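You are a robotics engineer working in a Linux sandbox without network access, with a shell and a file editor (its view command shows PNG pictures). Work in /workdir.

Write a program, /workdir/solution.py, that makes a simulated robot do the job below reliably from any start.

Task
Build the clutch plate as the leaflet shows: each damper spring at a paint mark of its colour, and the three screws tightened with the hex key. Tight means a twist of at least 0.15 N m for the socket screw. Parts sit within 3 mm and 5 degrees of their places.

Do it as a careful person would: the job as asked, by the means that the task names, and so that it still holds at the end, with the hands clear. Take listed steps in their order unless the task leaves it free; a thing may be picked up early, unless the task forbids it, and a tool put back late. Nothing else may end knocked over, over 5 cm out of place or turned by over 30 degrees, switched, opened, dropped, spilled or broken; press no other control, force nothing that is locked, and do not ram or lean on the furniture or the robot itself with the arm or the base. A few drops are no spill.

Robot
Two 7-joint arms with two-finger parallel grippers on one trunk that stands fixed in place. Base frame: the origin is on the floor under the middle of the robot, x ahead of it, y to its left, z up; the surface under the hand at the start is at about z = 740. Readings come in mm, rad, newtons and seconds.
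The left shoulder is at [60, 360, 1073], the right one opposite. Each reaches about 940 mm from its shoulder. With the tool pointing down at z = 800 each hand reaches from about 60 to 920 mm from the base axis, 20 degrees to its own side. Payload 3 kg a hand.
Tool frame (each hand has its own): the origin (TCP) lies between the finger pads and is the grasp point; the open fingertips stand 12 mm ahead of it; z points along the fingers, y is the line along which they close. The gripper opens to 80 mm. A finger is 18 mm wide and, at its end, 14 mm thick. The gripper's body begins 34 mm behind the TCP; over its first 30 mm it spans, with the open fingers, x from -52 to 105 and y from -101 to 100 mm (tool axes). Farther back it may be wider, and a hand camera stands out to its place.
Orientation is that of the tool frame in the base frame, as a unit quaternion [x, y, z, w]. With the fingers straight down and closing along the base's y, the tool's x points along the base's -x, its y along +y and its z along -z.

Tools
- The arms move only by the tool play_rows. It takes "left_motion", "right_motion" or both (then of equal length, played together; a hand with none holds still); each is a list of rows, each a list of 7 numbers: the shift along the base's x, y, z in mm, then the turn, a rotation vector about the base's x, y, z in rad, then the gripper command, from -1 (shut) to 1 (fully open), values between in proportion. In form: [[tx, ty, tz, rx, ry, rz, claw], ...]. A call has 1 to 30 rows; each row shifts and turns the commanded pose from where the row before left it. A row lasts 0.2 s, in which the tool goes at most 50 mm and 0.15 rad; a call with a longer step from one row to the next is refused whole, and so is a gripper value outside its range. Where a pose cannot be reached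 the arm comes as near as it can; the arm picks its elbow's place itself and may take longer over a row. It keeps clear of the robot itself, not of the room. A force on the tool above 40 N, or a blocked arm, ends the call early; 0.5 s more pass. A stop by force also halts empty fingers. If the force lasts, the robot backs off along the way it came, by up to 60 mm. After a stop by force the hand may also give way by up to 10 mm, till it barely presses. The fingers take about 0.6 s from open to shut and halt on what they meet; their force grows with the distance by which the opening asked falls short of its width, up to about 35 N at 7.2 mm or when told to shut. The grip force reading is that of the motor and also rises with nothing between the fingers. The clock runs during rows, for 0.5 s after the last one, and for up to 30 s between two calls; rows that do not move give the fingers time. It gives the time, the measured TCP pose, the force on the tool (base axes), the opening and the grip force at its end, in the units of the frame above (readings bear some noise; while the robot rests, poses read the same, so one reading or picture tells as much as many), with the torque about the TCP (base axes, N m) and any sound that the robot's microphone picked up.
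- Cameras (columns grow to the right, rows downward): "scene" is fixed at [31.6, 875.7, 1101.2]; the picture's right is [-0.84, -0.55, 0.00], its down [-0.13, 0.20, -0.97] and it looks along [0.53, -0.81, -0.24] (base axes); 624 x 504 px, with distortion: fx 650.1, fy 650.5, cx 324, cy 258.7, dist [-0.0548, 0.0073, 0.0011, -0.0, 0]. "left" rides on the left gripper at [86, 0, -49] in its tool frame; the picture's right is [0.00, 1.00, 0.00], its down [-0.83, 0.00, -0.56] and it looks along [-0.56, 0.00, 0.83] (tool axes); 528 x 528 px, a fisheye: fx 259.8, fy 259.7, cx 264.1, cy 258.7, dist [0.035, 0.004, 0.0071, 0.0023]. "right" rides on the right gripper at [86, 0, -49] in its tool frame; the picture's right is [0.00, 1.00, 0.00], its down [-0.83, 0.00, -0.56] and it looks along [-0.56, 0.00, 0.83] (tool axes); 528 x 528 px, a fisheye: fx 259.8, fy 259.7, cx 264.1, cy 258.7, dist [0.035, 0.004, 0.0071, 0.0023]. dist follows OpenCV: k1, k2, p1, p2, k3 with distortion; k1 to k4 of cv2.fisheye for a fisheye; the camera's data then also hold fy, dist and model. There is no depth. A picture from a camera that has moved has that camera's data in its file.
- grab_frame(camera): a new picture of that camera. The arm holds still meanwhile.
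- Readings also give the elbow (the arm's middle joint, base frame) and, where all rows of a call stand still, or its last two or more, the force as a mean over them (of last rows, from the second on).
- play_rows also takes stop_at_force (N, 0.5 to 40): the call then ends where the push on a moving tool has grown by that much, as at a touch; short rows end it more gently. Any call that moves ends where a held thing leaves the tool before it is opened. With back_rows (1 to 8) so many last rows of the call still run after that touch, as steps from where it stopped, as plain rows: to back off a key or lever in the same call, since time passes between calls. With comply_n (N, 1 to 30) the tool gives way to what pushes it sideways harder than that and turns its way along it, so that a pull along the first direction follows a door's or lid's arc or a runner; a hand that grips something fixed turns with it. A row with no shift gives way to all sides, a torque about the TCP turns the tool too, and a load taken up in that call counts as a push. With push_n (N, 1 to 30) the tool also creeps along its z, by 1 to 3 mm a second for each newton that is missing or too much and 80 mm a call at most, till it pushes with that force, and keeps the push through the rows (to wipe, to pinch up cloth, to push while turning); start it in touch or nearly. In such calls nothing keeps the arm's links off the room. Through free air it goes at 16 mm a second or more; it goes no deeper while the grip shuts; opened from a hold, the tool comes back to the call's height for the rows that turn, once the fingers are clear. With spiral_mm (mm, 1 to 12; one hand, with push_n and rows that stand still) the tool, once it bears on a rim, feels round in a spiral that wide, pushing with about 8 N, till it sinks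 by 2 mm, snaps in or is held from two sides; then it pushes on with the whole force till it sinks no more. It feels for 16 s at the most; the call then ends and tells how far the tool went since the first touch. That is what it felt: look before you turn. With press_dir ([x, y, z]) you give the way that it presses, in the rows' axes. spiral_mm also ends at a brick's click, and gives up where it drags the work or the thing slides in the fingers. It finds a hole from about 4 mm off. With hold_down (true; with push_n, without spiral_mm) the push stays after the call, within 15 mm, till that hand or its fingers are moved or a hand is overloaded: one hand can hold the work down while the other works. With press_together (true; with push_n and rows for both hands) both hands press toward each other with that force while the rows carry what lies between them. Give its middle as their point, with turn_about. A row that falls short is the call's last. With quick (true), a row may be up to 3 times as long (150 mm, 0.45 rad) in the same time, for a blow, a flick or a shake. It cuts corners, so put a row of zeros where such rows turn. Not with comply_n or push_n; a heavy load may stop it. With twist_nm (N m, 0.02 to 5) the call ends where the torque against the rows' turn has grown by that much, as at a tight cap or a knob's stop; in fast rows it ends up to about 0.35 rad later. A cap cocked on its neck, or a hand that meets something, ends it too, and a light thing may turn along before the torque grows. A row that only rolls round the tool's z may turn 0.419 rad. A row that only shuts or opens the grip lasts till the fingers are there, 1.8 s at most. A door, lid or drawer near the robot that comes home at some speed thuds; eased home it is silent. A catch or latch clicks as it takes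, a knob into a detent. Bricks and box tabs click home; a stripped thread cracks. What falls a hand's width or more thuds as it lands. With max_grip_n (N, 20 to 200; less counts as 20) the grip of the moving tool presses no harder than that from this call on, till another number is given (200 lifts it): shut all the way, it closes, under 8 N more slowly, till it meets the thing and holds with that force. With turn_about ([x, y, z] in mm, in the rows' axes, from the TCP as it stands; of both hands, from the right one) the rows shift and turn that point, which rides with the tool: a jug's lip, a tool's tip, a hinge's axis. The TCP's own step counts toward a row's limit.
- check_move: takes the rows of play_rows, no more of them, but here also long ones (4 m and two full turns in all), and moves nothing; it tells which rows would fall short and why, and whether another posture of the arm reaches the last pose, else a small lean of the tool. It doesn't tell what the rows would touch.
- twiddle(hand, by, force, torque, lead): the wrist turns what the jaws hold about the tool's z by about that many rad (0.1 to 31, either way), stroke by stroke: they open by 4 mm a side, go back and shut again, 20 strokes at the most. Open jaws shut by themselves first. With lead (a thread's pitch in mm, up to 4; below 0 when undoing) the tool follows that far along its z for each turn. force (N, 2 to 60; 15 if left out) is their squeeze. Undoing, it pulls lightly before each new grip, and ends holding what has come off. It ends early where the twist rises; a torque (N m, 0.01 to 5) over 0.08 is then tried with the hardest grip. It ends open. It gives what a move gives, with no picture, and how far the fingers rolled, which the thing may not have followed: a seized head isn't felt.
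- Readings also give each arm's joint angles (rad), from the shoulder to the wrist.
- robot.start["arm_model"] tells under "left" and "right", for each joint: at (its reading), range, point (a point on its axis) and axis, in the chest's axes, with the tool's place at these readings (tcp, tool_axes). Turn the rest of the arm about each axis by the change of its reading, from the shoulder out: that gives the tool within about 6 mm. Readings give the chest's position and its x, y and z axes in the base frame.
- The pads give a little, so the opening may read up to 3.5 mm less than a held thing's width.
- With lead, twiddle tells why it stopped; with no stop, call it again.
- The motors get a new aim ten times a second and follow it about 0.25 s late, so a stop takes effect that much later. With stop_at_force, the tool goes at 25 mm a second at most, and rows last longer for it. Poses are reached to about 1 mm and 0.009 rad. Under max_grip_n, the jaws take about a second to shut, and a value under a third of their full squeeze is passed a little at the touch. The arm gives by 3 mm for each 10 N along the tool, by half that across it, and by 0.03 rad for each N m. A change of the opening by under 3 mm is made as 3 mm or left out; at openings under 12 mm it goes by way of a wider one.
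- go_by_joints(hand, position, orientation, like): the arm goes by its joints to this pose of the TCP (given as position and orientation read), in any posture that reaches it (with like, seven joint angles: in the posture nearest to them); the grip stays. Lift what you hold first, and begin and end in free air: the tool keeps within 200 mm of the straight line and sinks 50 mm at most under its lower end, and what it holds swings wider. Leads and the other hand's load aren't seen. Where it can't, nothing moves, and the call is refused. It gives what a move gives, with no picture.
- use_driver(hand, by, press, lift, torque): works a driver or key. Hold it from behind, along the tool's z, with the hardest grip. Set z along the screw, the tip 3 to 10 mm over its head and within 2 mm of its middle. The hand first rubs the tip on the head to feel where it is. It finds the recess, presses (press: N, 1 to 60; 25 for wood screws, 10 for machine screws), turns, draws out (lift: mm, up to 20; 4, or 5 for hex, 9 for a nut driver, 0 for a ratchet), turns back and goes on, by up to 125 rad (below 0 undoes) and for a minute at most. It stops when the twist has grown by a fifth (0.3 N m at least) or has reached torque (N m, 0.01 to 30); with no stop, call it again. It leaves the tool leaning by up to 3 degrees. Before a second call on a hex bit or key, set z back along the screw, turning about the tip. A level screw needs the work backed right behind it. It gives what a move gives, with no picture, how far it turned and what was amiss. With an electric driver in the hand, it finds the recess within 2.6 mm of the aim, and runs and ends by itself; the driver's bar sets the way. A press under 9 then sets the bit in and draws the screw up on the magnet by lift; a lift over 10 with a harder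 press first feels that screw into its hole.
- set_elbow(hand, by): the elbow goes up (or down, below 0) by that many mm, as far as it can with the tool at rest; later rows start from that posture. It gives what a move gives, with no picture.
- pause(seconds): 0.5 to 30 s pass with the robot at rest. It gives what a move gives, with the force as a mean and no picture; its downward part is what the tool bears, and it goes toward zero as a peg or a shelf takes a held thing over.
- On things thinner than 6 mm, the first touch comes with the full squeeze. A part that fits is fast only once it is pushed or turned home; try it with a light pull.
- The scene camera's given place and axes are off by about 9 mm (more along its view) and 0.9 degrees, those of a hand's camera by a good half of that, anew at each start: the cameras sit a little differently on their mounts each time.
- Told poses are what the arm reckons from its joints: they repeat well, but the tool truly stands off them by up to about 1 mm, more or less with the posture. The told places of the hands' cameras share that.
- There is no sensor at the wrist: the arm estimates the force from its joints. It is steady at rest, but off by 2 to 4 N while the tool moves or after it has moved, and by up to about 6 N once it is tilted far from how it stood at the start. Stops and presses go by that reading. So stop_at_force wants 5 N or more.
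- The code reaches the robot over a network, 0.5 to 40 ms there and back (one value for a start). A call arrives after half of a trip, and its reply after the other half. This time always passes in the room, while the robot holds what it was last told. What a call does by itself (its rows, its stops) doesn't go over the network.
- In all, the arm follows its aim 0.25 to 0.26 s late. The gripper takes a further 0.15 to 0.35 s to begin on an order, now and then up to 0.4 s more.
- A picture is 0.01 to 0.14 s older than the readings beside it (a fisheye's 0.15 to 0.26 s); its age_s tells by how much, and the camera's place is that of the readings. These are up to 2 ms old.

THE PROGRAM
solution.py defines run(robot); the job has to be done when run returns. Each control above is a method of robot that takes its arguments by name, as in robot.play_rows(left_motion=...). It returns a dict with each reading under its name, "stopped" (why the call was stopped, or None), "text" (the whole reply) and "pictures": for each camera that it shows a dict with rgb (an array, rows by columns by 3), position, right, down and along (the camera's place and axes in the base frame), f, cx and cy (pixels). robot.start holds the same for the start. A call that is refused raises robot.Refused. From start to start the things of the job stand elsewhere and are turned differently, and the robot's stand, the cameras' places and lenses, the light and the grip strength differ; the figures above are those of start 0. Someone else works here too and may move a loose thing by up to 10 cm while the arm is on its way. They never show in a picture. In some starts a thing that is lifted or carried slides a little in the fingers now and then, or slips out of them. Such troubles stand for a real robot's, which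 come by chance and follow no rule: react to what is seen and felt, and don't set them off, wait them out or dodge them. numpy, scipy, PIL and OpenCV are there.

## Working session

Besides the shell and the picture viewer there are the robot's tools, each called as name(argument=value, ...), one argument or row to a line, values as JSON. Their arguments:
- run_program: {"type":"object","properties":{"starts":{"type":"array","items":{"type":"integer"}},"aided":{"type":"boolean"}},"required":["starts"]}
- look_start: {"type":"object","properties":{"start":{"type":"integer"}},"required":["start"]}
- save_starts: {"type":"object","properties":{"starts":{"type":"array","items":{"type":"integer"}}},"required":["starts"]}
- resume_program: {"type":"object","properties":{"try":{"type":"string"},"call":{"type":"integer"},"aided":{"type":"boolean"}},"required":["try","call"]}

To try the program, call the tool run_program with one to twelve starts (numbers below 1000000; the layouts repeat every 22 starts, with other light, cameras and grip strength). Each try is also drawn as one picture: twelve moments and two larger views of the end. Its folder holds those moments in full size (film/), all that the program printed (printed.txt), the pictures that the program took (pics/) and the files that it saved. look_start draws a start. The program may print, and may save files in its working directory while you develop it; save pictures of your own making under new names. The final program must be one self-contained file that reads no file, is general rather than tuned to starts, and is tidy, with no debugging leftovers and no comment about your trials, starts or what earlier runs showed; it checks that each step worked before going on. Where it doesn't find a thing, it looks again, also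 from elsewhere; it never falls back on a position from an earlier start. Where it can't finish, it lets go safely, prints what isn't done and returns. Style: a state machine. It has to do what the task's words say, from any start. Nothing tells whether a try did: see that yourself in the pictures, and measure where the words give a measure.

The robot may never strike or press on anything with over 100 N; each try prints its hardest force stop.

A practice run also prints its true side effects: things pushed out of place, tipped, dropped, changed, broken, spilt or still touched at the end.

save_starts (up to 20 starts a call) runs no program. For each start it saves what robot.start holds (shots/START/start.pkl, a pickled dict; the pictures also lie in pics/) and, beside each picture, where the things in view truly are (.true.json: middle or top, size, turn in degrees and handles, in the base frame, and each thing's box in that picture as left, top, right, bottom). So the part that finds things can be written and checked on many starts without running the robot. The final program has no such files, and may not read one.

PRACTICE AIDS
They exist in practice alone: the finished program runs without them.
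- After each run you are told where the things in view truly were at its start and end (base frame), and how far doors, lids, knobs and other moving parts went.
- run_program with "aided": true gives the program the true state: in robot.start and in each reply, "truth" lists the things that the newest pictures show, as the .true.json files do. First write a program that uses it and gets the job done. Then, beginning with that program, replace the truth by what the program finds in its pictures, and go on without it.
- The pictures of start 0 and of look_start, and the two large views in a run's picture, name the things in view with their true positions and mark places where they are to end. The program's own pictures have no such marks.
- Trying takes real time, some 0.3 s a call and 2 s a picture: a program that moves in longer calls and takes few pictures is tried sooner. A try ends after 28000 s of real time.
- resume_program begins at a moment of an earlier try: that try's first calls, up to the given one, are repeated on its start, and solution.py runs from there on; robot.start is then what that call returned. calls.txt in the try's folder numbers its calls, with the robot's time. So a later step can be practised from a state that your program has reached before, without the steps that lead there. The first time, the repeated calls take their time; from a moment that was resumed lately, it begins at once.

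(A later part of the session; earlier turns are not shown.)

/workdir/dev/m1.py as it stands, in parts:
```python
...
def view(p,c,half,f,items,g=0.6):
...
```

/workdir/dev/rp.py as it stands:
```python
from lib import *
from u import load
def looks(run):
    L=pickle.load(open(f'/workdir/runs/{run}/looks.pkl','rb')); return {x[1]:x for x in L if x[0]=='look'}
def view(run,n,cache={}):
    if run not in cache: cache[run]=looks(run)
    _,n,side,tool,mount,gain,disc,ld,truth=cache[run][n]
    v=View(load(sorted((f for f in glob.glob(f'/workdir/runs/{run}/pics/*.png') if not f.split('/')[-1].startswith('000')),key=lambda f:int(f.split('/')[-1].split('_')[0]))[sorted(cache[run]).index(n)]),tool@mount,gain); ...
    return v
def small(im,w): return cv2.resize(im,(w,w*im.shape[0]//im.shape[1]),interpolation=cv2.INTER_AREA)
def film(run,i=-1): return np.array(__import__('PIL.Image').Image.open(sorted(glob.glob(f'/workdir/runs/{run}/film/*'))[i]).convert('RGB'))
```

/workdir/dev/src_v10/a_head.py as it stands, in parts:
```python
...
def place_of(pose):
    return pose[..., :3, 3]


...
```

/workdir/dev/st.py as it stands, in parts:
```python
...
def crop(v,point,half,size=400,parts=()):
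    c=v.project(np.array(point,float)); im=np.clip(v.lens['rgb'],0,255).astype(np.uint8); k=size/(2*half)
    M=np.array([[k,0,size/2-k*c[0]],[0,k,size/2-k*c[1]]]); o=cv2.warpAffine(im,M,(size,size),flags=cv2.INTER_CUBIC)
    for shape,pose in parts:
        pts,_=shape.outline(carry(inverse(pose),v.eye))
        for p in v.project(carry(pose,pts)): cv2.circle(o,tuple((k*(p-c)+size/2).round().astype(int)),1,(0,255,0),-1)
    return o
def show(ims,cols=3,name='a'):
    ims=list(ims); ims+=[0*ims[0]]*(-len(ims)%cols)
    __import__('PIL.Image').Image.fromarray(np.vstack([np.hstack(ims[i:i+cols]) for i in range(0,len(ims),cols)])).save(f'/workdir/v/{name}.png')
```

```bash
cd /workdir; ls runs/030_start305 runs/030_start305/film; ls runs/030_start305/pics | tail -20; cat dev/st.py; cat dev/z_debug.py; cat dev/lv.py; cat dev/mk.sh
```

```text
runs/030_start305:
calls.txt
film
film.png
log.txt
looks.pkl
pics
printed.txt
solution.py
states.pkl

runs/030_start305/film:
00_0s.png
01_51s.png
02_84s.png
03_140s.png
04_224s.png
05_312s.png
06_477s.png
07_624s.png
08_771s.png
09_949s.png
10_1119s.png
11_1362s.png
966_right.json
966_right.png
969_right.json
969_right.png
973_left.json
973_left.png
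980_right.json
980_right.png
983_right.json
983_right.png
986_right.json
986_right.png
989_right.json
989_right.png
992_right.json
992_right.png
995_right.json
995_right.png
999_left.json
999_left.png
from rp import *
def job_at(run,call):
    d=pickle.load(open(f'/workdir/runs/{run}/states.pkl','rb'))
    class R: start=d['start']; Refused=KeyError
    j=Job(R); s=d[max(k for k in d if k!='start' and k<=call)]
    K={v.name:v for v in list(globals().values()) if isinstance(v,Kind)}; P=lambda L:[Part(K[n],p,w and Hold(*w)) for n,p,w in L]
    j.room=Room(s['room'][0]); j.room.built,j.room.loose=P(s['room'][1]),P(s['room'][2]); j.todo=P(s['todo']); j.parked=s['parked']; j.arm=j.arms[s['side']]
    vars(j).update(s['extra'])
    for k,a in j.arms.items():
        a.mount,a.gain,a.disc,a.opening,a.goal,l=s['arms'][k]; a.load=l and P(l)[0]; a.room=j.room; a.note(s['reply'])
    return j
def crop(v,point,half,size=400,parts=()):
    c=v.project(np.array(point,float)); im=np.clip(v.lens['rgb'],0,255).astype(np.uint8); k=size/(2*half)
    M=np.array([[k,0,size/2-k*c[0]],[0,k,size/2-k*c[1]]]); o=cv2.warpAffine(im,M,(size,size),flags=cv2.INTER_CUBIC)
    for shape,pose in parts:
        pts,_=shape.outline(carry(inverse(pose),v.eye))
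        for p in v.project(carry(pose,pts)): cv2.circle(o,tuple((k*(p-c)+size/2).round().astype(int)),1,(0,255,0),-1)
    return o
def show(ims,cols=3,name='a'):
    ims=list(ims); ims+=[0*ims[0]]*(-len(ims)%cols)
    __import__('PIL.Image').Image.fromarray(np.vstack([np.hstack(ims[i:i+cols]) for i in range(0,len(ims),cols)])).save(f'/workdir/v/{name}.png')


# ======== dev only
import pickle, time, traceback, os
np.set_printoptions(precision=1, suppress=True, linewidth=250)
_D = dict(t=0.0, calls=0, looks=[], log=None, job=None, truth=None, n=0)
def _log(*a):
    if _D['log'] is None: _D['log'] = open('log.txt', 'a')
    print(f"{_D['calls']:4d} {_D['t']:6.1f}", *a, file=_D['log'], flush=True)
def _name(shape):
    for k, v in globals().items():
        if v is shape and k.isupper(): return k
        if isinstance(v, Kind) and v.shape is shape: return v.name
    return 'shape'
class _Robot:
    def __init__(s, r): s.r = r; s.start = r.start; s.Refused = r.Refused
    def __getattr__(s, n):
        f = getattr(s.r, n)
        def g(**k):
            _D['calls'] += 1
            try: r = f(**k)
            except s.Refused as e: _log('REFUSED', n, e); raise
            _D['t'] = r.get('clock', _D['t']); _D['reply'] = r if 'clock' in r else _D.get('reply')
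            if 'truth' in r and n == 'grab_frame': _D['truth'] = r['truth']
            extra = [l for l in r['text'].split('\n') if not l.startswith(('left_', 'right_', 'chest', 'clock', 'stopped', 'left joints', 'right joints', 'stops so far')) and n != 'grab_frame']
            if r.get('stopped') or extra: _log('   !', n, str(r.get('stopped'))[:90], str(extra)[:300])
            return r
        return g
_fit = fit
def fit(views, shape, pose, play, *a, **k):
    p, q = _fit(views, shape, pose, play, *a, **k); d = inverse(pose) @ p
    if a and a[0] == (6, 3): return p, q
    _log('   fit', _name(shape), [getattr(v, 'n', -1) for v in views], f'q={q:.2f}', place_of(p), 'd', place_of(p) - place_of(pose), 'deg', np.degrees(rotation_of(d)))
    _D['looks'].append(('fit', _name(shape), [getattr(v, 'n', -1) for v in views], pose, p, q))
    return p, q
_spot = spot
def spot(view, shape, *a, **k):
    r = _spot(view, shape, *a, **k)
    if a[1] < 20: return r
    _log('   spot', _name(shape), [(round(float(s), 2), place_of(p)[:2].round().tolist()) for s, p in r[:6]]); return r
_dark = dark_spots
def dark_spots(view, *a):
    r = _dark(view, *a); _log('   diff' if len(a) > 2 else '   dark', [(round(float(s), 2), place_of(p)[:2].round().tolist()) for s, p in r[:7]]); return r
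_mi = Missed.__init__
def _missed(s, *a): _mi(s, *a); _log('  MISSED', *a)
Missed.__init__ = _missed
def _wrap(cls, name, after):
    f = getattr(cls, name)
    def g(self, *a, **k):
        r = f(self, *a, **k); after(self, r, *a, **k); return r
    g.__name__ = name; setattr(cls, name, g)
def _looked(arm, v):
    v.n = _D['calls']; _D['looks'].append(('look', v.n, arm.side, arm.pose, arm.mount, arm.gain, arm.disc, arm.load and (arm.load.kind.name, arm.load.pose), _D['truth']))
    tr = ''
    if arm.load and _D['truth']:
        T = [t for t in _D['truth'] if t['name'].split()[-1] == arm.load.kind.name.split()[-1]]
        if T:
            t = min(T, key=lambda t: length(t['centre'] - place_of(arm.pose))); tr = f"truth-load {t['centre'] - place_of(arm.pose @ arm.load.pose)} y{t['yaw']} t{t['tilt']}"
    _log('  look', arm.side, place_of(arm.pose), 'w', arm.width, tr)
_wrap(Arm, 'look', _looked)
_wrap(Arm, 'travel', lambda a, r, p, *x, **k: _log('  travel', a.side, place_of(p), 'yaw', round(np.degrees(bearing(-p[:3, 0]))), 'tilt', round(np.degrees(np.arccos(-p[2, 2] * 0.999999))), a.joints))
_wrap(Arm, 'feel', lambda a, r, p, *x, **k: _log('  feel', place_of(p), 'off', place_of(a.pose) - place_of(p), 'F', _D['reply'][a.side + '_ft_force'], 'w', a.width))
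_wrap(Arm, 'grip', lambda a, r, w: _log('  grip', a.side, round(w, 1), '->', a.width))
_wrap(Arm, 'turn', lambda a, r, ang, *x, **k: _log('  turn', round(ang, 2), 'off', place_of(a.pose) - place_of(a.goal), 'z', a.pose[2, 3], 'F', _D['reply'][a.side + '_ft_force'], 'M', _D['reply'][a.side + '_moment'], 'w', a.width, 'q7', round(a.joints[6], 2), r))
_wrap(Job, 'note_parts', lambda j, r, *a: j.setbacks and _log('  loose', [(place_of(p.pose).round().tolist(), round(np.degrees(np.arccos(p.pose[2, 2] * .99999)))) for p in j.room.loose if p.kind is j.todo[0].kind]))
_wrap(Job, 'pat', lambda j, r, *a: _log('  pat', round(r, 1)))
_wrap(Job, 'wind', lambda j, r, *a, **k: _log('  wind', r, 'depth %.1f' % j.depth(), 'stroke %.1f' % j.stroke))
def _screws():
    return [(t['centre'], t['yaw'], t['tilt']) for t in (_D['truth'] or []) if t['name'] in ('socket screw', 'long hex key') and t['centre'][2] > 785]
_mk = measure_key
def measure_key(view, tool, held):
    r = _mk(view, tool, held); T = [t for t in (_D['truth'] or []) if t['name'] == 'long hex key']
    _log('  key', 'tip in tool', carry(r, -KEY_LENGTH * Z), 'handle', place_of(r), 'err', T and carry(inverse(tool @ r), T[0]['centre']), _screws()); return r
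_wrap(Job, 'aim_key', lambda j, r: _log('  touch depth %.1f' % j.depth(), 'tip off', carry(j.arm.pose @ j.arm.load.pose, -KEY_LENGTH * Z) - j.socket, 'socket', j.socket, _screws()))
_wrap(Job, 'take_aim', lambda j, r, p: _log('  aim', p.kind.name, place_of(p.pose), 'axis', np.degrees([bearing(p.pose[:3, 0]), np.arcsin(p.pose[2, 0] * .99999)]), 'cost %.1f' % r.cost, 'hold', ([h is r.hold for h in p.kind.holds] + [True]).index(True), round(r.hold.cost, 1), 'slant', round(np.degrees(slant_of(r.pose))), 'truth', [(t['centre'], t['tilt']) for t in (_D['truth'] or []) if t['name'].split()[-1] == p.kind.name.split()[-1] and length(t['centre'] - place_of(p.pose)) < 25]))
def _dump():
    j = _D['job']
    pickle.dump(_D['looks'], open('looks.pkl', 'wb'))
def _state(j):
    P = lambda L: [(p.kind.name, p.pose, p.hold and tuple(p.hold)) for p in L]
    return dict(room=j.room and (j.room.disc, P(j.room.built), P(j.room.loose)), todo=P(j.todo), step=[s is j.step for s in j.todo], parked=set(j.parked), side=j.arm and j.arm.side,
                arms={s: (a.mount, a.gain, a.disc, a.opening, a.goal, a.load and P([a.load])) for s, a in j.arms.items()},
                extra={k: __import__("copy").copy(v) for k, v in vars(j).items() if k not in ('robot', 'room', 'todo', 'parked', 'arm', 'arms', 'target', 'views', 'step', 'faults', 'record') and not callable(v)})
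def _restore(j, d):
    K = {v.name: v for v in globals().values() if isinstance(v, Kind)}; P = lambda L: [Part(K[n], p, w and Hold(*w)) for n, p, w in L]
    j.room = Room(d['room'][0]); j.room.built, j.room.loose = P(d['room'][1]), P(d['room'][2]); j.todo = P(d['todo']); j.parked = d['parked']; j.arm = j.arms[d['side']]
    vars(j).update(d['extra']); j.step = next((s for s, f in zip(j.todo, d['step']) if f), None)
    for s, a in j.arms.items():
        a.mount, a.gain, a.disc, a.opening, a.goal, l = d['arms'][s]; a.load = l and P(l)[0]; a.room = j.room
def run(robot):
    t0 = time.time(); states = {}; trouble_count = []
    robot = _Robot(robot)
    if RESUME:
        d = pickle.load(open(f'/workdir/runs/{RESUME[0]}/states.pkl', 'rb')); now = robot.start; robot.start = d['start']
        job = Job(robot); _restore(job, d[RESUME[1]]); state = getattr(job, d[RESUME[1]]['state']); _D['calls'] = RESUME[1]
        for a in job.arms.values(): a.note(now if 'clock' in now else d[RESUME[1]]['reply'])
    else:
        job = Job(robot); state = job.find_disc
    states['start'] = {k: v for k, v in robot.start.items()}
    _D['job'] = job
    try:
        while state and job.setbacks < PATIENCE:
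            state = HOOK(job, state)
            if not state: break
            _log('STATE', state.__name__, job.todo[0].kind.name if job.todo else '', len(job.todo))
            states[_D['calls']] = dict(_state(job), state=state.__name__, reply={k: v for k, v in (_D.get('reply') or {}).items() if k != 'pictures'})
            try: state = state()
            except job.faults as trouble:
                _log('TROUBLE', trouble); trouble_count.append(f"{_D['calls']}:{str(trouble)[:50]}"); job.setbacks += 1; state = job.recover
            _dump(); pickle.dump(states, open('states.pkl', 'wb'))
        if state: job.give_up()
        job.clear_hands(); _log('END')
    except Exception:
        _log(traceback.format_exc()); print('CRASH', traceback.format_exc()[-300:])
    _dump(); print(f"t={_D['t']:.0f} real={time.time() - t0:.0f}", [t for t in trouble_count if 'on its way' not in t and 'test slip' not in t][:5])
RESUME = None
def HOOK(job, state): return state
import sys,re
run,a,b=sys.argv[1],int(sys.argv[2]),int(sys.argv[3]); skip=sys.argv[4].split(',') if len(sys.argv)>4 else []
import glob
run=glob.glob(f'/workdir/runs/{run}*')[0] if '_' in run else None
L=[l for l in open(run+'/log.txt').read().split('\n') if re.match(r' *\d+ +[\d.]+ ',l) and a<=int(l[:5])<=b]
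out=[]
for i,l in enumerate(L):
    if any(s in l for s in skip) or re.search(r'(spot .*|dark) \[\]',l) or 'force on the tool changed' in l: continue
    m=re.search(r'fit (.*?) (\[.*?\])',l)
    if m and i+1<len(L) and m.group(0) in L[i+1]: continue
    n=l[:5].strip(); l=re.sub(r' +',' ',l[12:]).strip().replace('[ ','[').replace(' ]',']').replace('. ',' ').replace('.]',']').replace('-0 ','0 ').replace('-0]','0]')
    l=re.sub(r'(travel .* tilt \d+) \[.*',r'\1',l).replace('; the commanded pose is now the','').replace(' []','')
    if l.startswith('look') and 'truth' not in l: continue
    out.append(n+' '+l[:170])
print('\n'.join(out))
#!/bin/bash
# mk.sh [extra python]
cd /workdir; cat src/[a-z]_*.py dev/z_debug.py > solution.py; echo "$1" >> solution.py; python3 -c "import solution"
```

```bash
cd /workdir; tail -60 runs/030_start305/printed.txt | cut -c1-220; echo ------; sed -n '780,800p' runs/030_start305/calls.txt | cut -c1-200
```

```text
Not in place: hex key. Screws put in but not tightened: 3
t=1362 real=5761 ['542:the screw is not where it was seen', '813:no hex key is within reach', '838:no hex key is within reach', '863:no hex key is within reach', '888:no hex key is within reach']
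------
780 1018.2 s pause
781 1018.2 s grab_frame
782 1025.4 s play_rows
783 1027.0 s play_rows
784 1028.1 s play_rows
785 1029.2 s play_rows
786 1030.2 s pause
787 1030.2 s grab_frame
788 1031.2 s play_rows
789 1036.0 s play_rows
790 1037.5 s pause
791 1038.6 s play_rows
792 1041.5 s go_by_joints
793 1042.5 s pause
794 1042.5 s grab_frame
795 1044.1 s go_by_joints
796 1045.2 s pause
797 1045.2 s grab_frame
798 1046.9 s go_by_joints
799 1047.9 s pause
800 1047.9 s grab_frame
```

```bash
cd /workdir; export OMP_NUM_THREADS=1; python3 dev/lv.py 030_start305 775 815; echo; python3 dev/lv.py 030_start308 755 792; cat dev/rp.py; ls runs/030_start305/pics | grep -E "^(78|79|80|81)" | tr '\n' ' '
```

```text
776 spot hex key [(0.71, [402.0, -331.0])]
776 fit hex key [776] q=0.70 [402.9 -329.9 860.3] d [0.7 1.5 0] deg [0 0 -2]
776 aim hex key [402.9 -329.9 860.3] axis [89.7 0] cost 4.7 hold 0 0.0 slant 0 truth
776 STATE pick hex key 1
777 grip right 34 -> 33.9
779 travel right [402.9 -329.9 892.3] yaw -90 tilt 0
781 fit hex key [776, 781] q=0.64 [403.1 -329.3 859.6] d [0 0.3 0] deg [0 0 0]
781 fit hex key [781] q=0.69 [403.2 -328.5 859.7] d [0.1 0.8 0.1] deg [0 0 0]
781 aim hex key [403.1 -329.3 859.6] axis [89.8 0] cost 4.6 hold 0 0.0 slant 0 truth
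781 grip right 34 -> 33.9
783 feel [403.1 -329.3 859.6] off [0 0 0.3] F [0.8, -0.7, 0.7] w 33.9
784 grip right 0 -> 15.1
787 fit KEY_HANDLE [787] q=0.24 [402.8 -330.6 903.9] d [0 -1.3 0] deg [0 0 0]
787 fit KEY_SHAFT [787] q=0.98 [402.8 -330.6 903.9] d [0 0 0] deg [0 0 -0.1]
787 fit KEY_HANDLE [787] q=0.23 [402.8 -330.6 903.9] d [0 0 0] deg [0 0 0]
787 fit KEY_SHAFT [787] q=0.98 [402.8 -330.6 903.9] d [0 0 0] deg [0 0 0]
787 key tip in tool [-1.3 0.3 108.3] handle [-1.4 0 0.3] err
787 STATE gauge_key hex key 1
789 ! play_rows stopped in row 22 (right hand): the held thing left the tool; the commanded pose is now th
789 TROUBLE the right arm was stopped on its way
789 STATE recover hex key 1
791 STATE find hex key 1
792 travel right [558 -227.5 1010] yaw -30 tilt 0
794 loose
795 travel right [502.5 -221.4 1010] yaw 0 tilt 0
797 loose
798 travel right [632.3 -321.8 1010] yaw 0 tilt 0
800 loose
801 travel right [452.2 -361.3 998] yaw 0 tilt 0
803 loose
804 travel right [553.2 18.4 1038] yaw 0 tilt 0
806 loose
807 travel right [452.9 -81.3 1010] yaw 0 tilt 0
809 loose
810 travel right [400 -360 1370] yaw 0 tilt 0
811 travel left [511 221 998.5] yaw 0 tilt 0
813 loose
813 TROUBLE no hex key is within reach
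813 STATE recover hex key 1
815 STATE find hex key 1

755 spot hex key [(0.71, [403.0, -280.0])]
755 fit hex key [755] q=0.66 [402.9 -280.1 860.3] d [0.2 0 0] deg [0 0 -1.8]
755 aim hex key [402.9 -280.1 860.3] axis [89.9 0] cost 4.4 hold 0 0.0 slant 0 truth
755 STATE pick hex key 1
756 grip right 34 -> 33.8
758 travel right [402.9 -280.1 892.3] yaw -90 tilt 0
760 fit hex key [755, 760] q=0.67 [402.9 -280 859.6] d [0.1 0.2 0] deg [0 0 0]
760 fit hex key [760] q=0.72 [402.8 -281.5 858.8] d [-0.1 -1.5 -0.8] deg [0 0 0]
760 aim hex key [402.9 -280 859.6] axis [89.9 0] cost 4.4 hold 0 0.0 slant 0 truth
760 grip right 34 -> 33.8
762 feel [402.9 -280 859.6] off [0.2 0.1 -0.1] F [-0.9, 0.3, 0.6] w 33.8
763 grip right 0 -> 14.8
766 fit KEY_HANDLE [766] q=0.35 [402.8 -280.2 904.8] d [0 0.3 0] deg [0 0 0]
766 fit KEY_SHAFT [766] q=1.00 [402.8 -280.2 904.8] d [0 0 0] deg [0 -0.3 0]
766 fit KEY_HANDLE [766] q=0.34 [402.8 -280.1 904.8] d [0 0.1 0] deg [0 0 0]
766 fit KEY_SHAFT [766] q=1.00 [402.8 -280.1 904.8] d [0 0 0] deg [0 0 0]
766 key tip in tool [-0.5 0 108] handle [0.2 0 0] err
766 STATE gauge_key hex key 1
768 ! play_rows stopped in row 23 (right hand): the held thing left the tool; the commanded pose is now th
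768 TROUBLE the right arm was stopped on its way
768 STATE recover hex key 1
770 STATE find hex key 1
771 travel right [564.3 -145.1 994.1] yaw 0 tilt 0
773 loose
774 travel right [502.3 -168.4 994.1] yaw 0 tilt 0
776 loose
777 travel right [632.2 -268.5 994.1] yaw 0 tilt 0
779 loose
780 travel right [452.2 -308.4 982.1] yaw 0 tilt 0
782 loose
783 travel right [552.5 71.6 1022.1] yaw 0 tilt 0
785 loose
786 travel right [452.4 -28.4 994.1] yaw 0 tilt 0
788 loose
789 travel right [400 -360 1370] yaw 0 tilt 0
790 travel left [507.6 261.2 995.9] yaw 0 tilt 0
792 loose
792 TROUBLE no hex key is within reach
792 STATE recover hex key 1
from lib import *
from u import load
def looks(run):
    L=pickle.load(open(f'/workdir/runs/{run}/looks.pkl','rb')); return {x[1]:x for x in L if x[0]=='look'}
def view(run,n,cache={}):
    if run not in cache: cache[run]=looks(run)
    _,n,side,tool,mount,gain,disc,ld,truth=cache[run][n]
    v=View(load(sorted((f for f in glob.glob(f'/workdir/runs/{run}/pics/*.png') if not f.split('/')[-1].startswith('000')),key=lambda f:int(f.split('/')[-1].split('_')[0]))[sorted(cache[run]).index(n)]),tool@mount,gain); v.tool,v.disc,v.load,v.truth,v.side=tool,disc,ld,truth,side
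    return v
def small(im,w): return cv2.resize(im,(w,w*im.shape[0]//im.shape[1]),interpolation=cv2.INTER_AREA)
def film(run,i=-1): return np.array(__import__('PIL.Image').Image.open(sorted(glob.glob(f'/workdir/runs/{run}/film/*'))[i]).convert('RGB'))
785_right.json 785_right.png 
```

View /workdir/runs/030_start305/film.png

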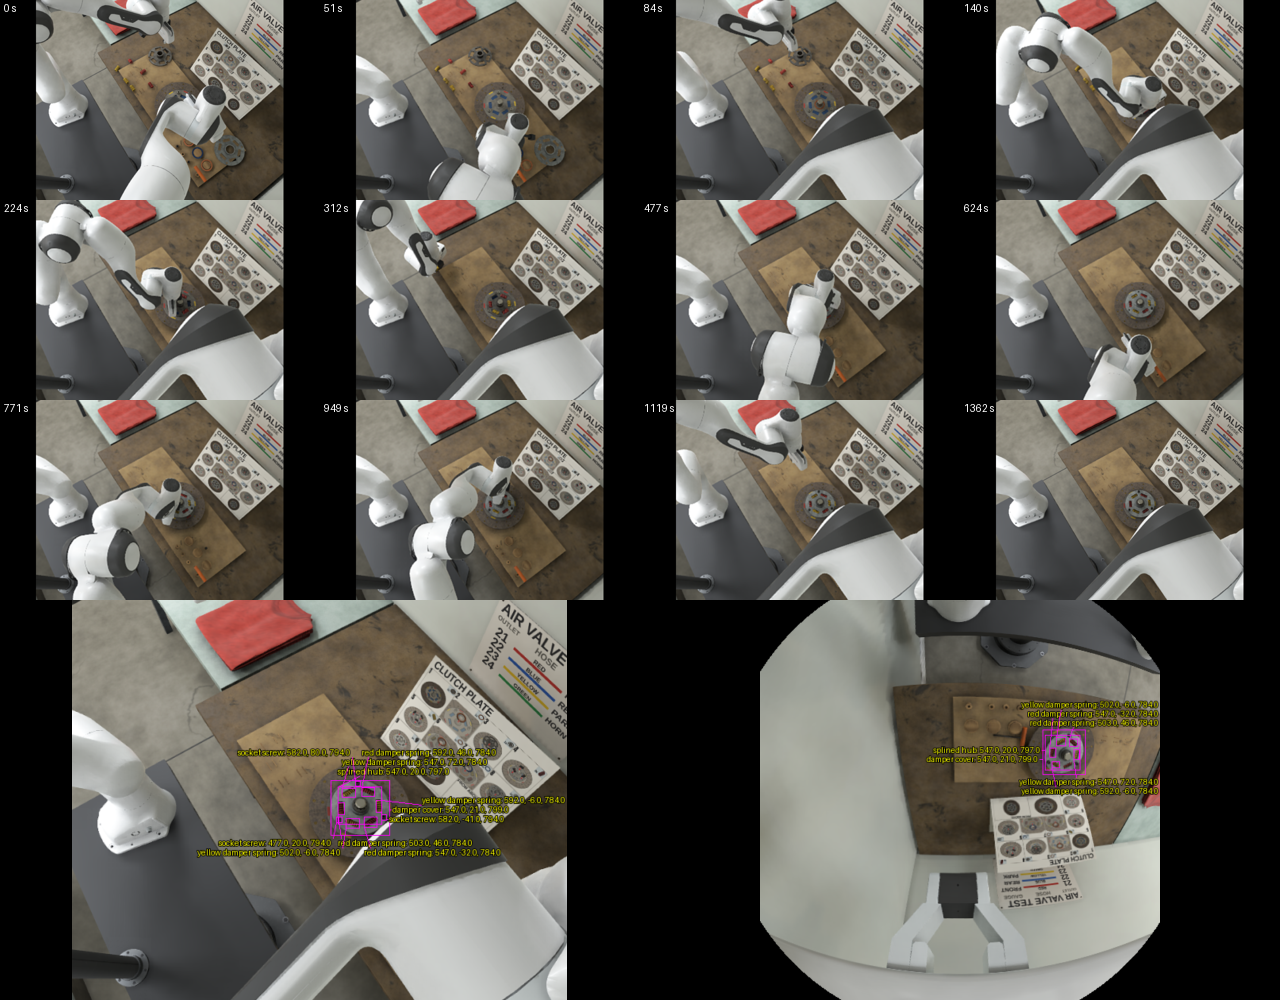

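View /workdir/runs/030_start308/film.png

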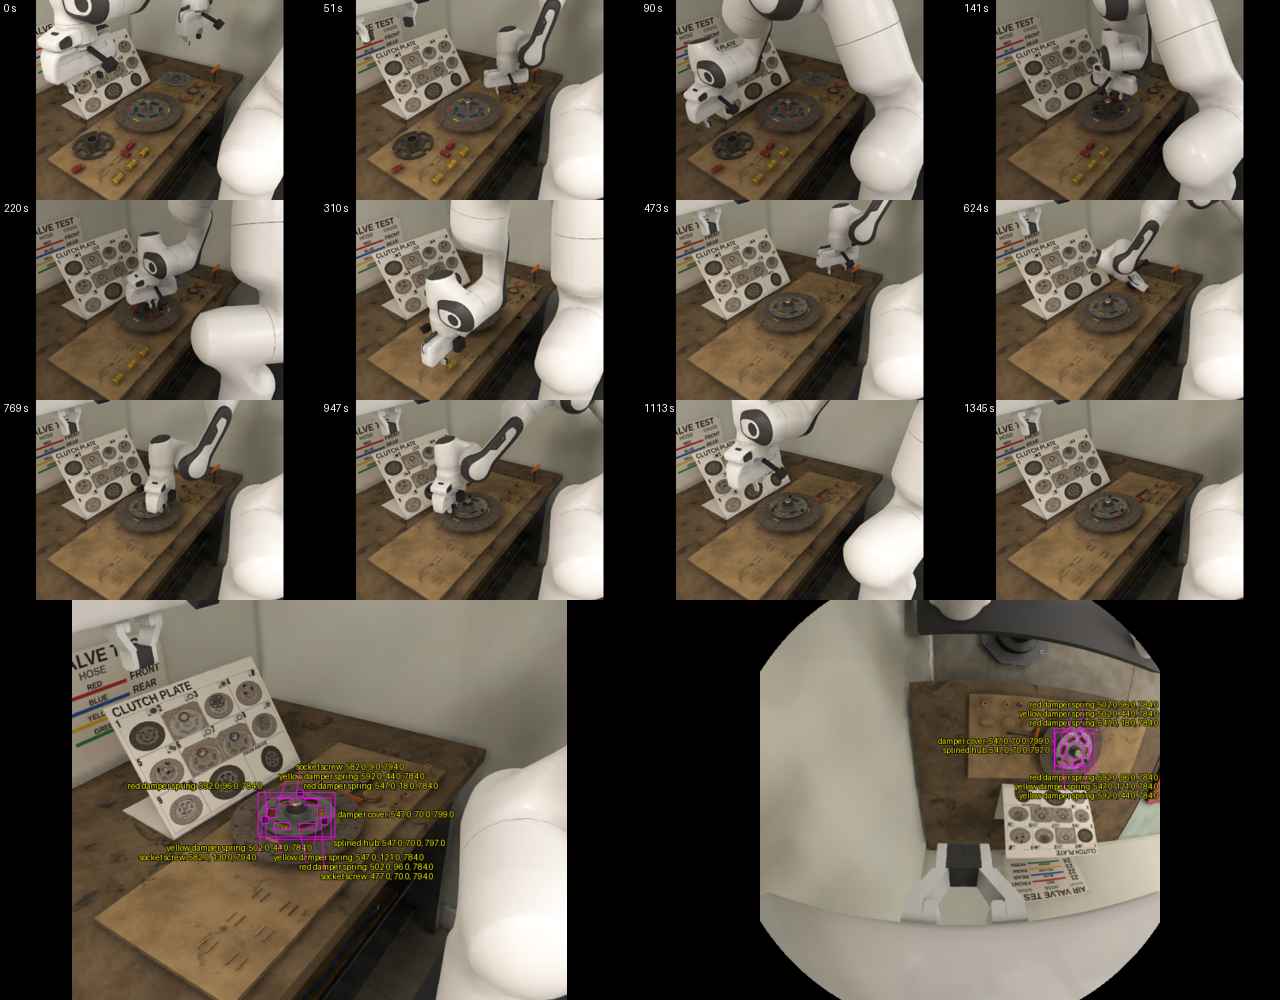

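```bash
cd /workdir/dev; export OMP_NUM_THREADS=1; cat > t100.py <<'E'
from st import *
ims=[]
for run,ns in (('030_start305',(794,797,809)),('030_start308',(773,776,788))):
    for n in ns:
        v=view(run,n); c=place_of(v.disc)+(-40,-190,-20)
        ims.append(crop(v,c,110,480))
show(ims)
E
python3 t100.py; cat lib.py
```

```text
import sys,pickle,glob,json,time
src=''.join(open(f).read() for f in sorted(glob.glob('/workdir/src/[a-z]_*.py')))
if open('/workdir/dev/_sol.py').read()!=src: open('/workdir/dev/_sol.py','w').write(src)
from _sol import *
import _sol as S
from u import save,tile,label,gam,up
np.set_printoptions(precision=2,suppress=True,linewidth=200)
def rec(path):
    r=pickle.load(open(f'/workdir/runs/{path}.pkl','rb')); h=list(r['pictures'])[0]; s=r['state']
    return r['pictures'][h],(frame(s[h+'_position'],Rotation.from_quat(s[h+'_orientation']).as_rotvec()) if h!='scene' else None),r
def overlay(view,sets,centre=None,half=100,f=3,g=0.7):
    if centre is None: x0=y0=0; im=view.rgb
    else:
        u,v=np.round(view.project(np.array(centre,float))).astype(int); x0,y0=u-half,v-half
        im=np.pad(view.rgb,((300,300),(300,300),(0,0)))[y0+300:y0+300+2*half,x0+300:x0+300+2*half]
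    im=gam(up(np.clip(im,0,255).astype(np.uint8),f),g)
    for pts,col in zip(sets,[(0,255,0),(255,0,255),(0,255,255),(255,255,255)]*9):
        for q in (view.project(pts)-[x0,y0]+0.5)*f-0.5:
            x,y=np.round(q).astype(int)
            if 0<=x<im.shape[1]-1 and 0<=y<im.shape[0]-1: im[y:y+2,x:x+2]=col
    return im
def outl(view,shape,pose): return carry(pose,shape.outline(carry(inverse(pose),view.eye))[0])
```

View /workdir/v/a.png

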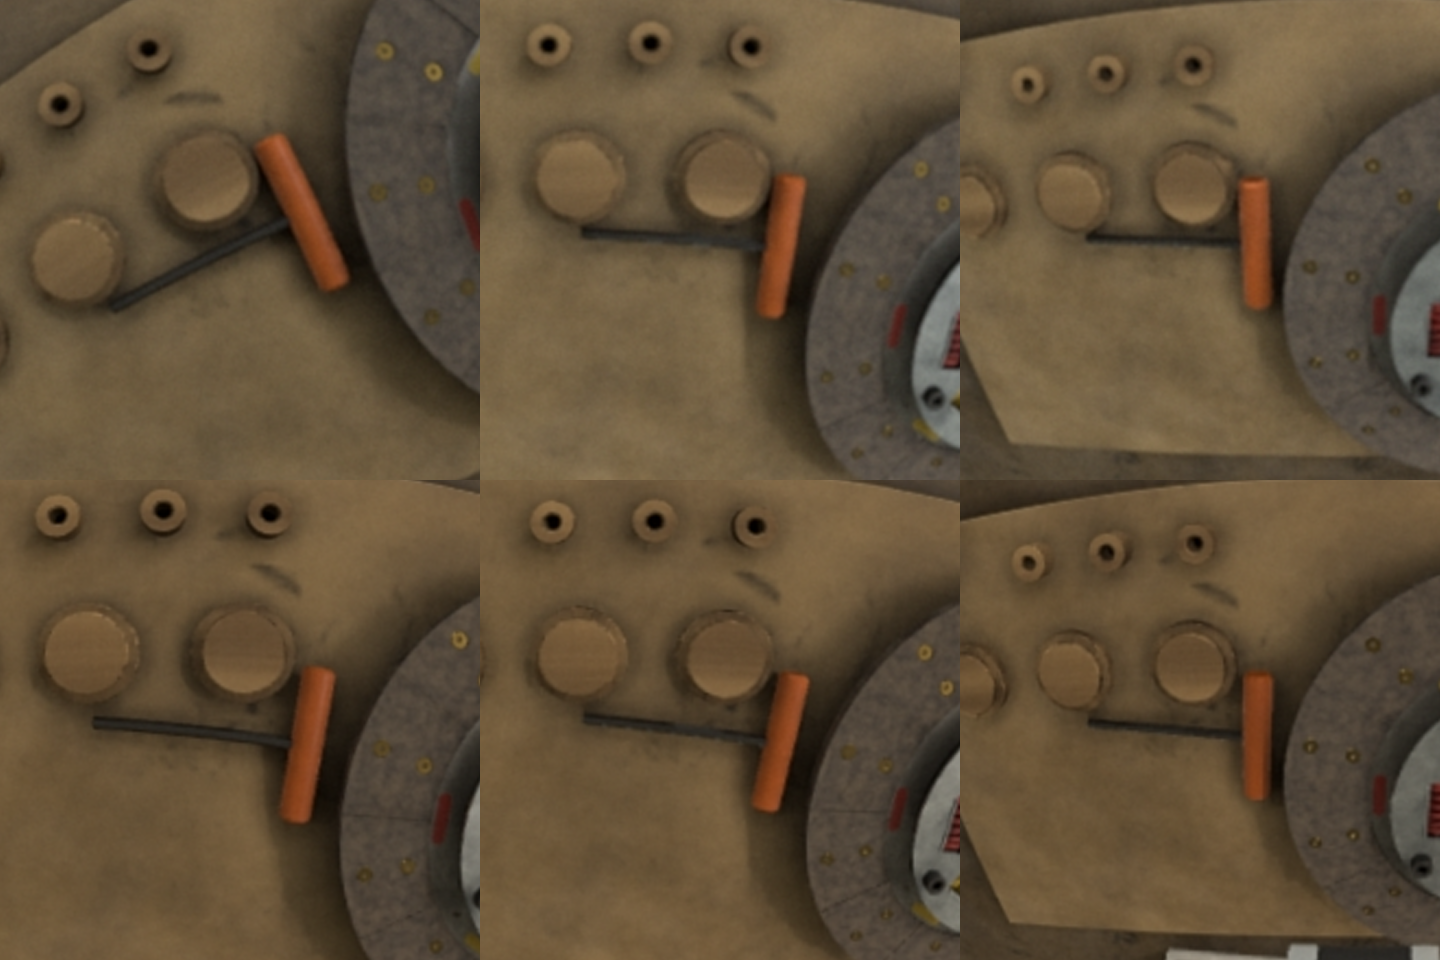

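```bash
cd /workdir; export OMP_NUM_THREADS=1; python3 dev/lv.py 030_start303 340 450 | cut -c1-190
```

```text
341 STATE place friction washer 7
344 travel right [545.9 69.2 838.1] yaw 40 tilt 6
346 fit MARKS [346] q=0.58 [546.9 70.4 778.3] d [-0.2 0.2 0] deg [0 0 0]
348 feel [545.7 69.4 807.6] off [0.1 0.6 -1.6] F [0.8, -0.2, 2.5] w 57.3
349 grip right 63.3 -> 63.3
350 STATE check friction washer 7
351 grip right 48 -> 48.4
354 travel right [547.1 70.2 814.3] yaw 60 tilt 0
355 feel [547.1 70.2 796.3] off [0.4 0.6 6.6] F [0.5, -0.4, 0.8] w 48.4
356 pat 0.6
358 travel right [574.6 117.8 874.1] yaw 60 tilt 0
360 fit friction washer [360] q=0.36 [546.7 70.6 791.7] d [-0.4 0.4 1.4] deg [0 0 -0.1]
360 STATE next_step preload ring 6
360 STATE find preload ring 6
361 travel right [480.6 -144.9 866.1] yaw 80 tilt 0
363 spot preload ring [(0.94, [474.0, -195.0])]
363 fit preload ring [363] q=0.86 [473 -195.1 762.3] d [-0.7 0 0] deg [0 0 2.2]
363 aim preload ring [473 -195.1 762.3] axis [2.2 0] cost 1.1 hold 0 0 slant 0 truth
363 STATE pick preload ring 6
364 grip right 68 -> 68.2
365 travel right [473 -195.1 804.7] yaw 82 tilt 0
367 fit preload ring [363, 367] q=0.70 [473 -195.1 762.3] d [0 0 0] deg [0 0 0]
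367 fit preload ring [367] q=0.72 [472.9 -195 762.2] d [-0.1 0.1 -0.1] deg [0 0 0]
367 aim preload ring [473 -195.1 762.3] axis [4.3 0] cost 1.1 hold 0 0 slant 0 truth
367 grip right 68 -> 68.2
369 feel [473 -195.1 770.9] off [0.1 0.2 -0.2] F [1.2, 0.1, 0.9] w 68.2
370 grip right 0 -> 57.7
373 STATE place preload ring 6
375 travel right [547.1 70.5 839.7] yaw 100 tilt 0
377 fit MARKS [377] q=0.53 [547.2 70.3 778.3] d [0.1 0.1 0] deg [0 0 0]
379 feel [547.2 70.6 809.2] off [-0.6 -0.1 -1.1] F [0.9, -0.2, 0.9] w 57.5
380 grip right 63.5 -> 63.4
381 STATE check preload ring 6
382 grip right 48 -> 48.5
385 travel right [547.1 70.2 816.3] yaw 90 tilt 0
386 feel [547.1 70.2 798.3] off [0.6 0.7 6.1] F [1.4, 0.0, 1.3] w 48.5
387 pat 0.2
389 travel right [547 125.2 876.1] yaw 90 tilt 0
391 fit preload ring [391] q=0.41 [546.5 70.7 792.7] d [-0.6 0.5 0.4] deg [0 0 -0.1]
391 STATE next_step cover 5
391 STATE find cover 5
392 travel right [612.6 -160.9 858.6] yaw 93 tilt 0
394 spot cover [(0.85, [615.0, -212.0])]
394 fit cover [394] q=0.66 [616.2 -211.7 754.8] d [1 0.1 0] deg [0 0 -0.6]
394 aim cover [616.2 -211.7 754.8] axis [2.4 0] cost 0.4 hold 3 0 slant 0 truth
394 STATE pick cover 5
395 grip right 65.9 -> 65.5
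396 travel right [616.2 -211.7 800.3] yaw 92 tilt 0
398 fit cover [394, 398] q=0.56 [616.2 -211.8 754.8] d [0 0.1 0] deg [0 0 0]
398 fit cover [398] q=0.57 [616.1 -211.9 755.2] d [-0.1 -0.1 0.4] deg [0 0 0]
398 aim cover [616.2 -211.8 754.8] axis [2.4 0] cost 0.4 hold 3 0 slant 0 truth
398 grip right 65.9 -> 65.5
400 feel [616.2 -211.8 768.3] off [-0.4 0.4 -0.2] F [2.2, -0.4, 0.2] w 65.5
401 ! play_rows stopped in row 1 (right hand): the force on the tool passed its limit at 40 N (the reading
401 grip right 0 -> 51.1
402 ! play_rows None ['heard: thud, thud']
404 STATE place cover 5
407 travel right [547 72.1 846.9] yaw 90 tilt 0
409 fit MARKS [409] q=0.12 [545.7 69.8 778.3] d [-1.4 -0.4 0] deg [0 0 0]
411 feel [547 72.1 812.4] off [0.2 0.1 28.8] F [0.7, 0.0, -3.7] w 51.0
414 feel [547.9 72.1 812.4] off [0.1 -0.8 22] F [2.5, 1.4, -1.2] w 51.0
417 feel [547.4 72.8 812.4] off [-0.7 0 22.2] F [-0.4, -2.6, -1.4] w 51.0
420 feel [546.5 72.8 812.4] off [0.4 -0.3 21.9] F [0.4, 0.6, -1.6] w 51.0
423 feel [546.1 72.1 812.4] off [0.2 0.9 21.9] F [0.2, 0.6, -2.6] w 51.0
426 feel [546.5 71.3 812.4] off [0.2 0.1 21.9] F [-0.2, 0.8, -2.4] w 51.0
429 feel [547.4 71.3 812.4] off [-0.1 0.2 21.9] F [0.6, 0.6, -1.4] w 51.0
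432 feel [548.7 72.1 812.4] off [-0.2 -1.4 22] F [0.3, -0.5, -3.2] w 51.1
435 feel [548.5 72.9 812.4] off [-1.6 -0.1 22] F [-0.8, -1.4, -2.6] w 51.1
438 feel [547.8 73.5 812.4] off [-1 -0.3 22.4] F [1.2, 0.8, -4.0] w 51.0
441 feel [547 73.8 812.4] off [0.5 -0.3 27.9] F [1.7, 0.7, -4.1] w 51.0
444 feel [546.1 73.5 812.4] off [-0.3 0.3 22.4] F [0.3, 0.2, -1.6] w 51.0
447 feel [545.5 72.9 812.4] off [-0.8 0.7 22.2] F [0.4, 0.2, -2.0] w 51.0
450 feel [545.3 72.1 812.4] off [0.7 -0.2 22.9] F [1.4, -0.6, -1.6] w 51.0
```

View /workdir/runs/030_start303/film.png

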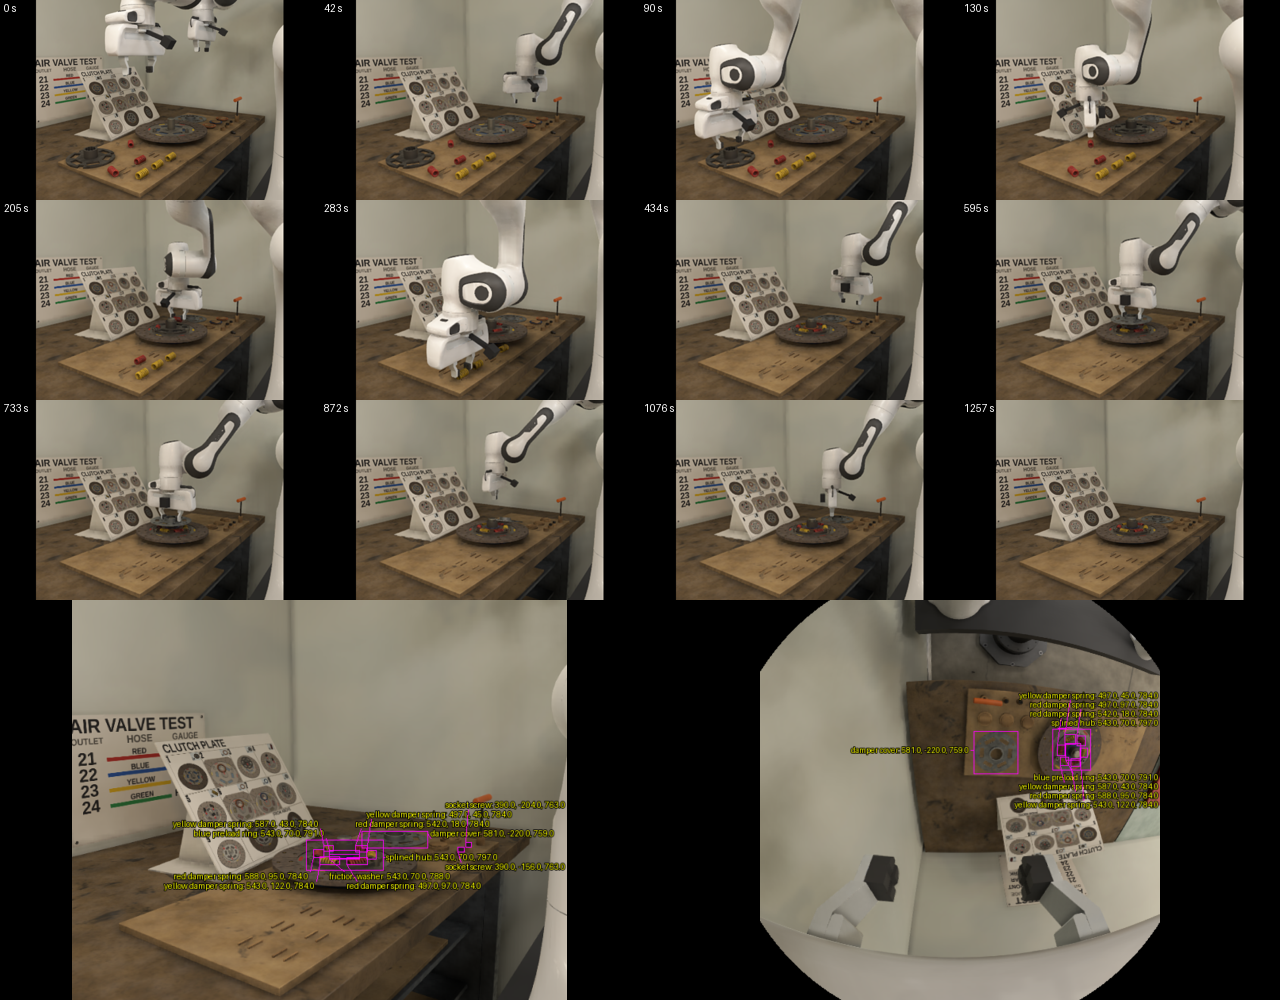

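```bash
cd /workdir; export OMP_NUM_THREADS=1; grep -E "^ (39[89]|40[0-9]) " runs/030_start303/log.txt | cut -c1-420; sed -n '396,406p' runs/030_start303/calls.txt; cat runs/030_start303/printed.txt | cut -c1-400; cd dev; cat > t101.py <<'E'
from st import *
ims=[]
run='030_start303'
L=looks(run); print([n for n in L if 390<n<420])
for n in [n for n in L if 392<n<412]:
    v=view(run,n); ims.append(gam(np.clip(v.lens['rgb'],0,255).astype(np.uint8),0.7)); print(n,place_of(v.tool))
show(ims,2)
E
python3 t101.py
```

```text
 398  470.2   look right [ 616.  -211.4  799.8] w 65.5 
 398  470.2    fit cover [394, 398] q=0.54 [ 616.2 -211.9  755. ] d [-0.  -0.2  0.2] deg [ 0.3 -0.  -0. ]
 398  470.2    fit cover [394, 398] q=0.54 [ 616.2 -211.9  755. ] d [ 0.  -0.  -0.1] deg [ 0.  0. -0.]
 398  470.2    fit cover [394, 398] q=0.56 [ 616.2 -211.9  755. ] d [-0. -0. -0.] deg [-0. -0. -0.]
 398  470.2    fit cover [394, 398] q=0.56 [ 616.2 -211.9  755. ] d [-0. -0. -0.] deg [ 0. -0. -0.]
 398  470.2    fit cover [394, 398] q=0.55 [ 616.2 -211.9  755. ] d [-0. -0. -0.] deg [ 0. -0. -0.]
 398  470.2    fit cover [394, 398] q=0.56 [ 616.2 -211.8  754.8] d [0.  0.1 0. ] deg [0. 0. 0.]
 398  470.2    fit cover [398] q=0.57 [ 616.1 -211.9  755.2] d [-0.1 -0.1  0.4] deg [0. 0. 0.]
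 398  470.2   aim cover [ 616.2 -211.8  754.8] axis [2.4 0. ] cost 0.4 hold 3 0 slant 0 truth []
 398  470.2   grip right 65.9 -> 65.5
 400  475.3   feel [ 616.2 -211.8  768.3] off [-0.4  0.4 -0.2] F [2.2, -0.4, 0.2] w 65.5
 401  476.4    ! play_rows stopped in row 1 (right hand): the force on the tool passed its limit at 40 N (the reading []
 401  476.4   grip right 0 -> 51.1
 402  477.5    ! play_rows None ['heard: thud, thud']
 404  478.6   look right [ 622.2 -210.2  802.1] w 51.0 
 404  478.6 STATE place cover 5
 407  483.6   travel right [547.   72.1 846.9] yaw 90 tilt 0 [ 0.7  0.6  0.1  1.8 -0.1  0.7 -0.8]
 409  484.6   look right [547.4  72.2 846.2] w 51.0 
 409  484.6    fit MARKS [409] q=0.12 [545.7  69.8 778.3] d [-1.4 -0.4  0. ] deg [0. 0. 0.]
396 469.2 s go_by_joints
397 470.2 s pause
398 470.3 s grab_frame
399 473.8 s play_rows
400 475.3 s play_rows
401 476.4 s play_rows
402 477.5 s play_rows
403 478.6 s pause
404 478.6 s grab_frame
405 479.7 s play_rows
406 482.8 s play_rows
Not in place: cover, screw, screw, screw, hex key. Screws put in but not tightened: 0
t=1257 real=6633 ['214:the yellow spring is not where it was seen', '466:the cover does not go in', '555:the cover does not go in', '644:the cover does not go in', '733:the cover does not go in']
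[391, 394, 398, 404, 409]
394 [ 612.8 -160.9  858.3]
398 [ 616.  -211.4  799.8]
404 [ 622.2 -210.2  802.1]
409 [547.4  72.2 846.2]
```

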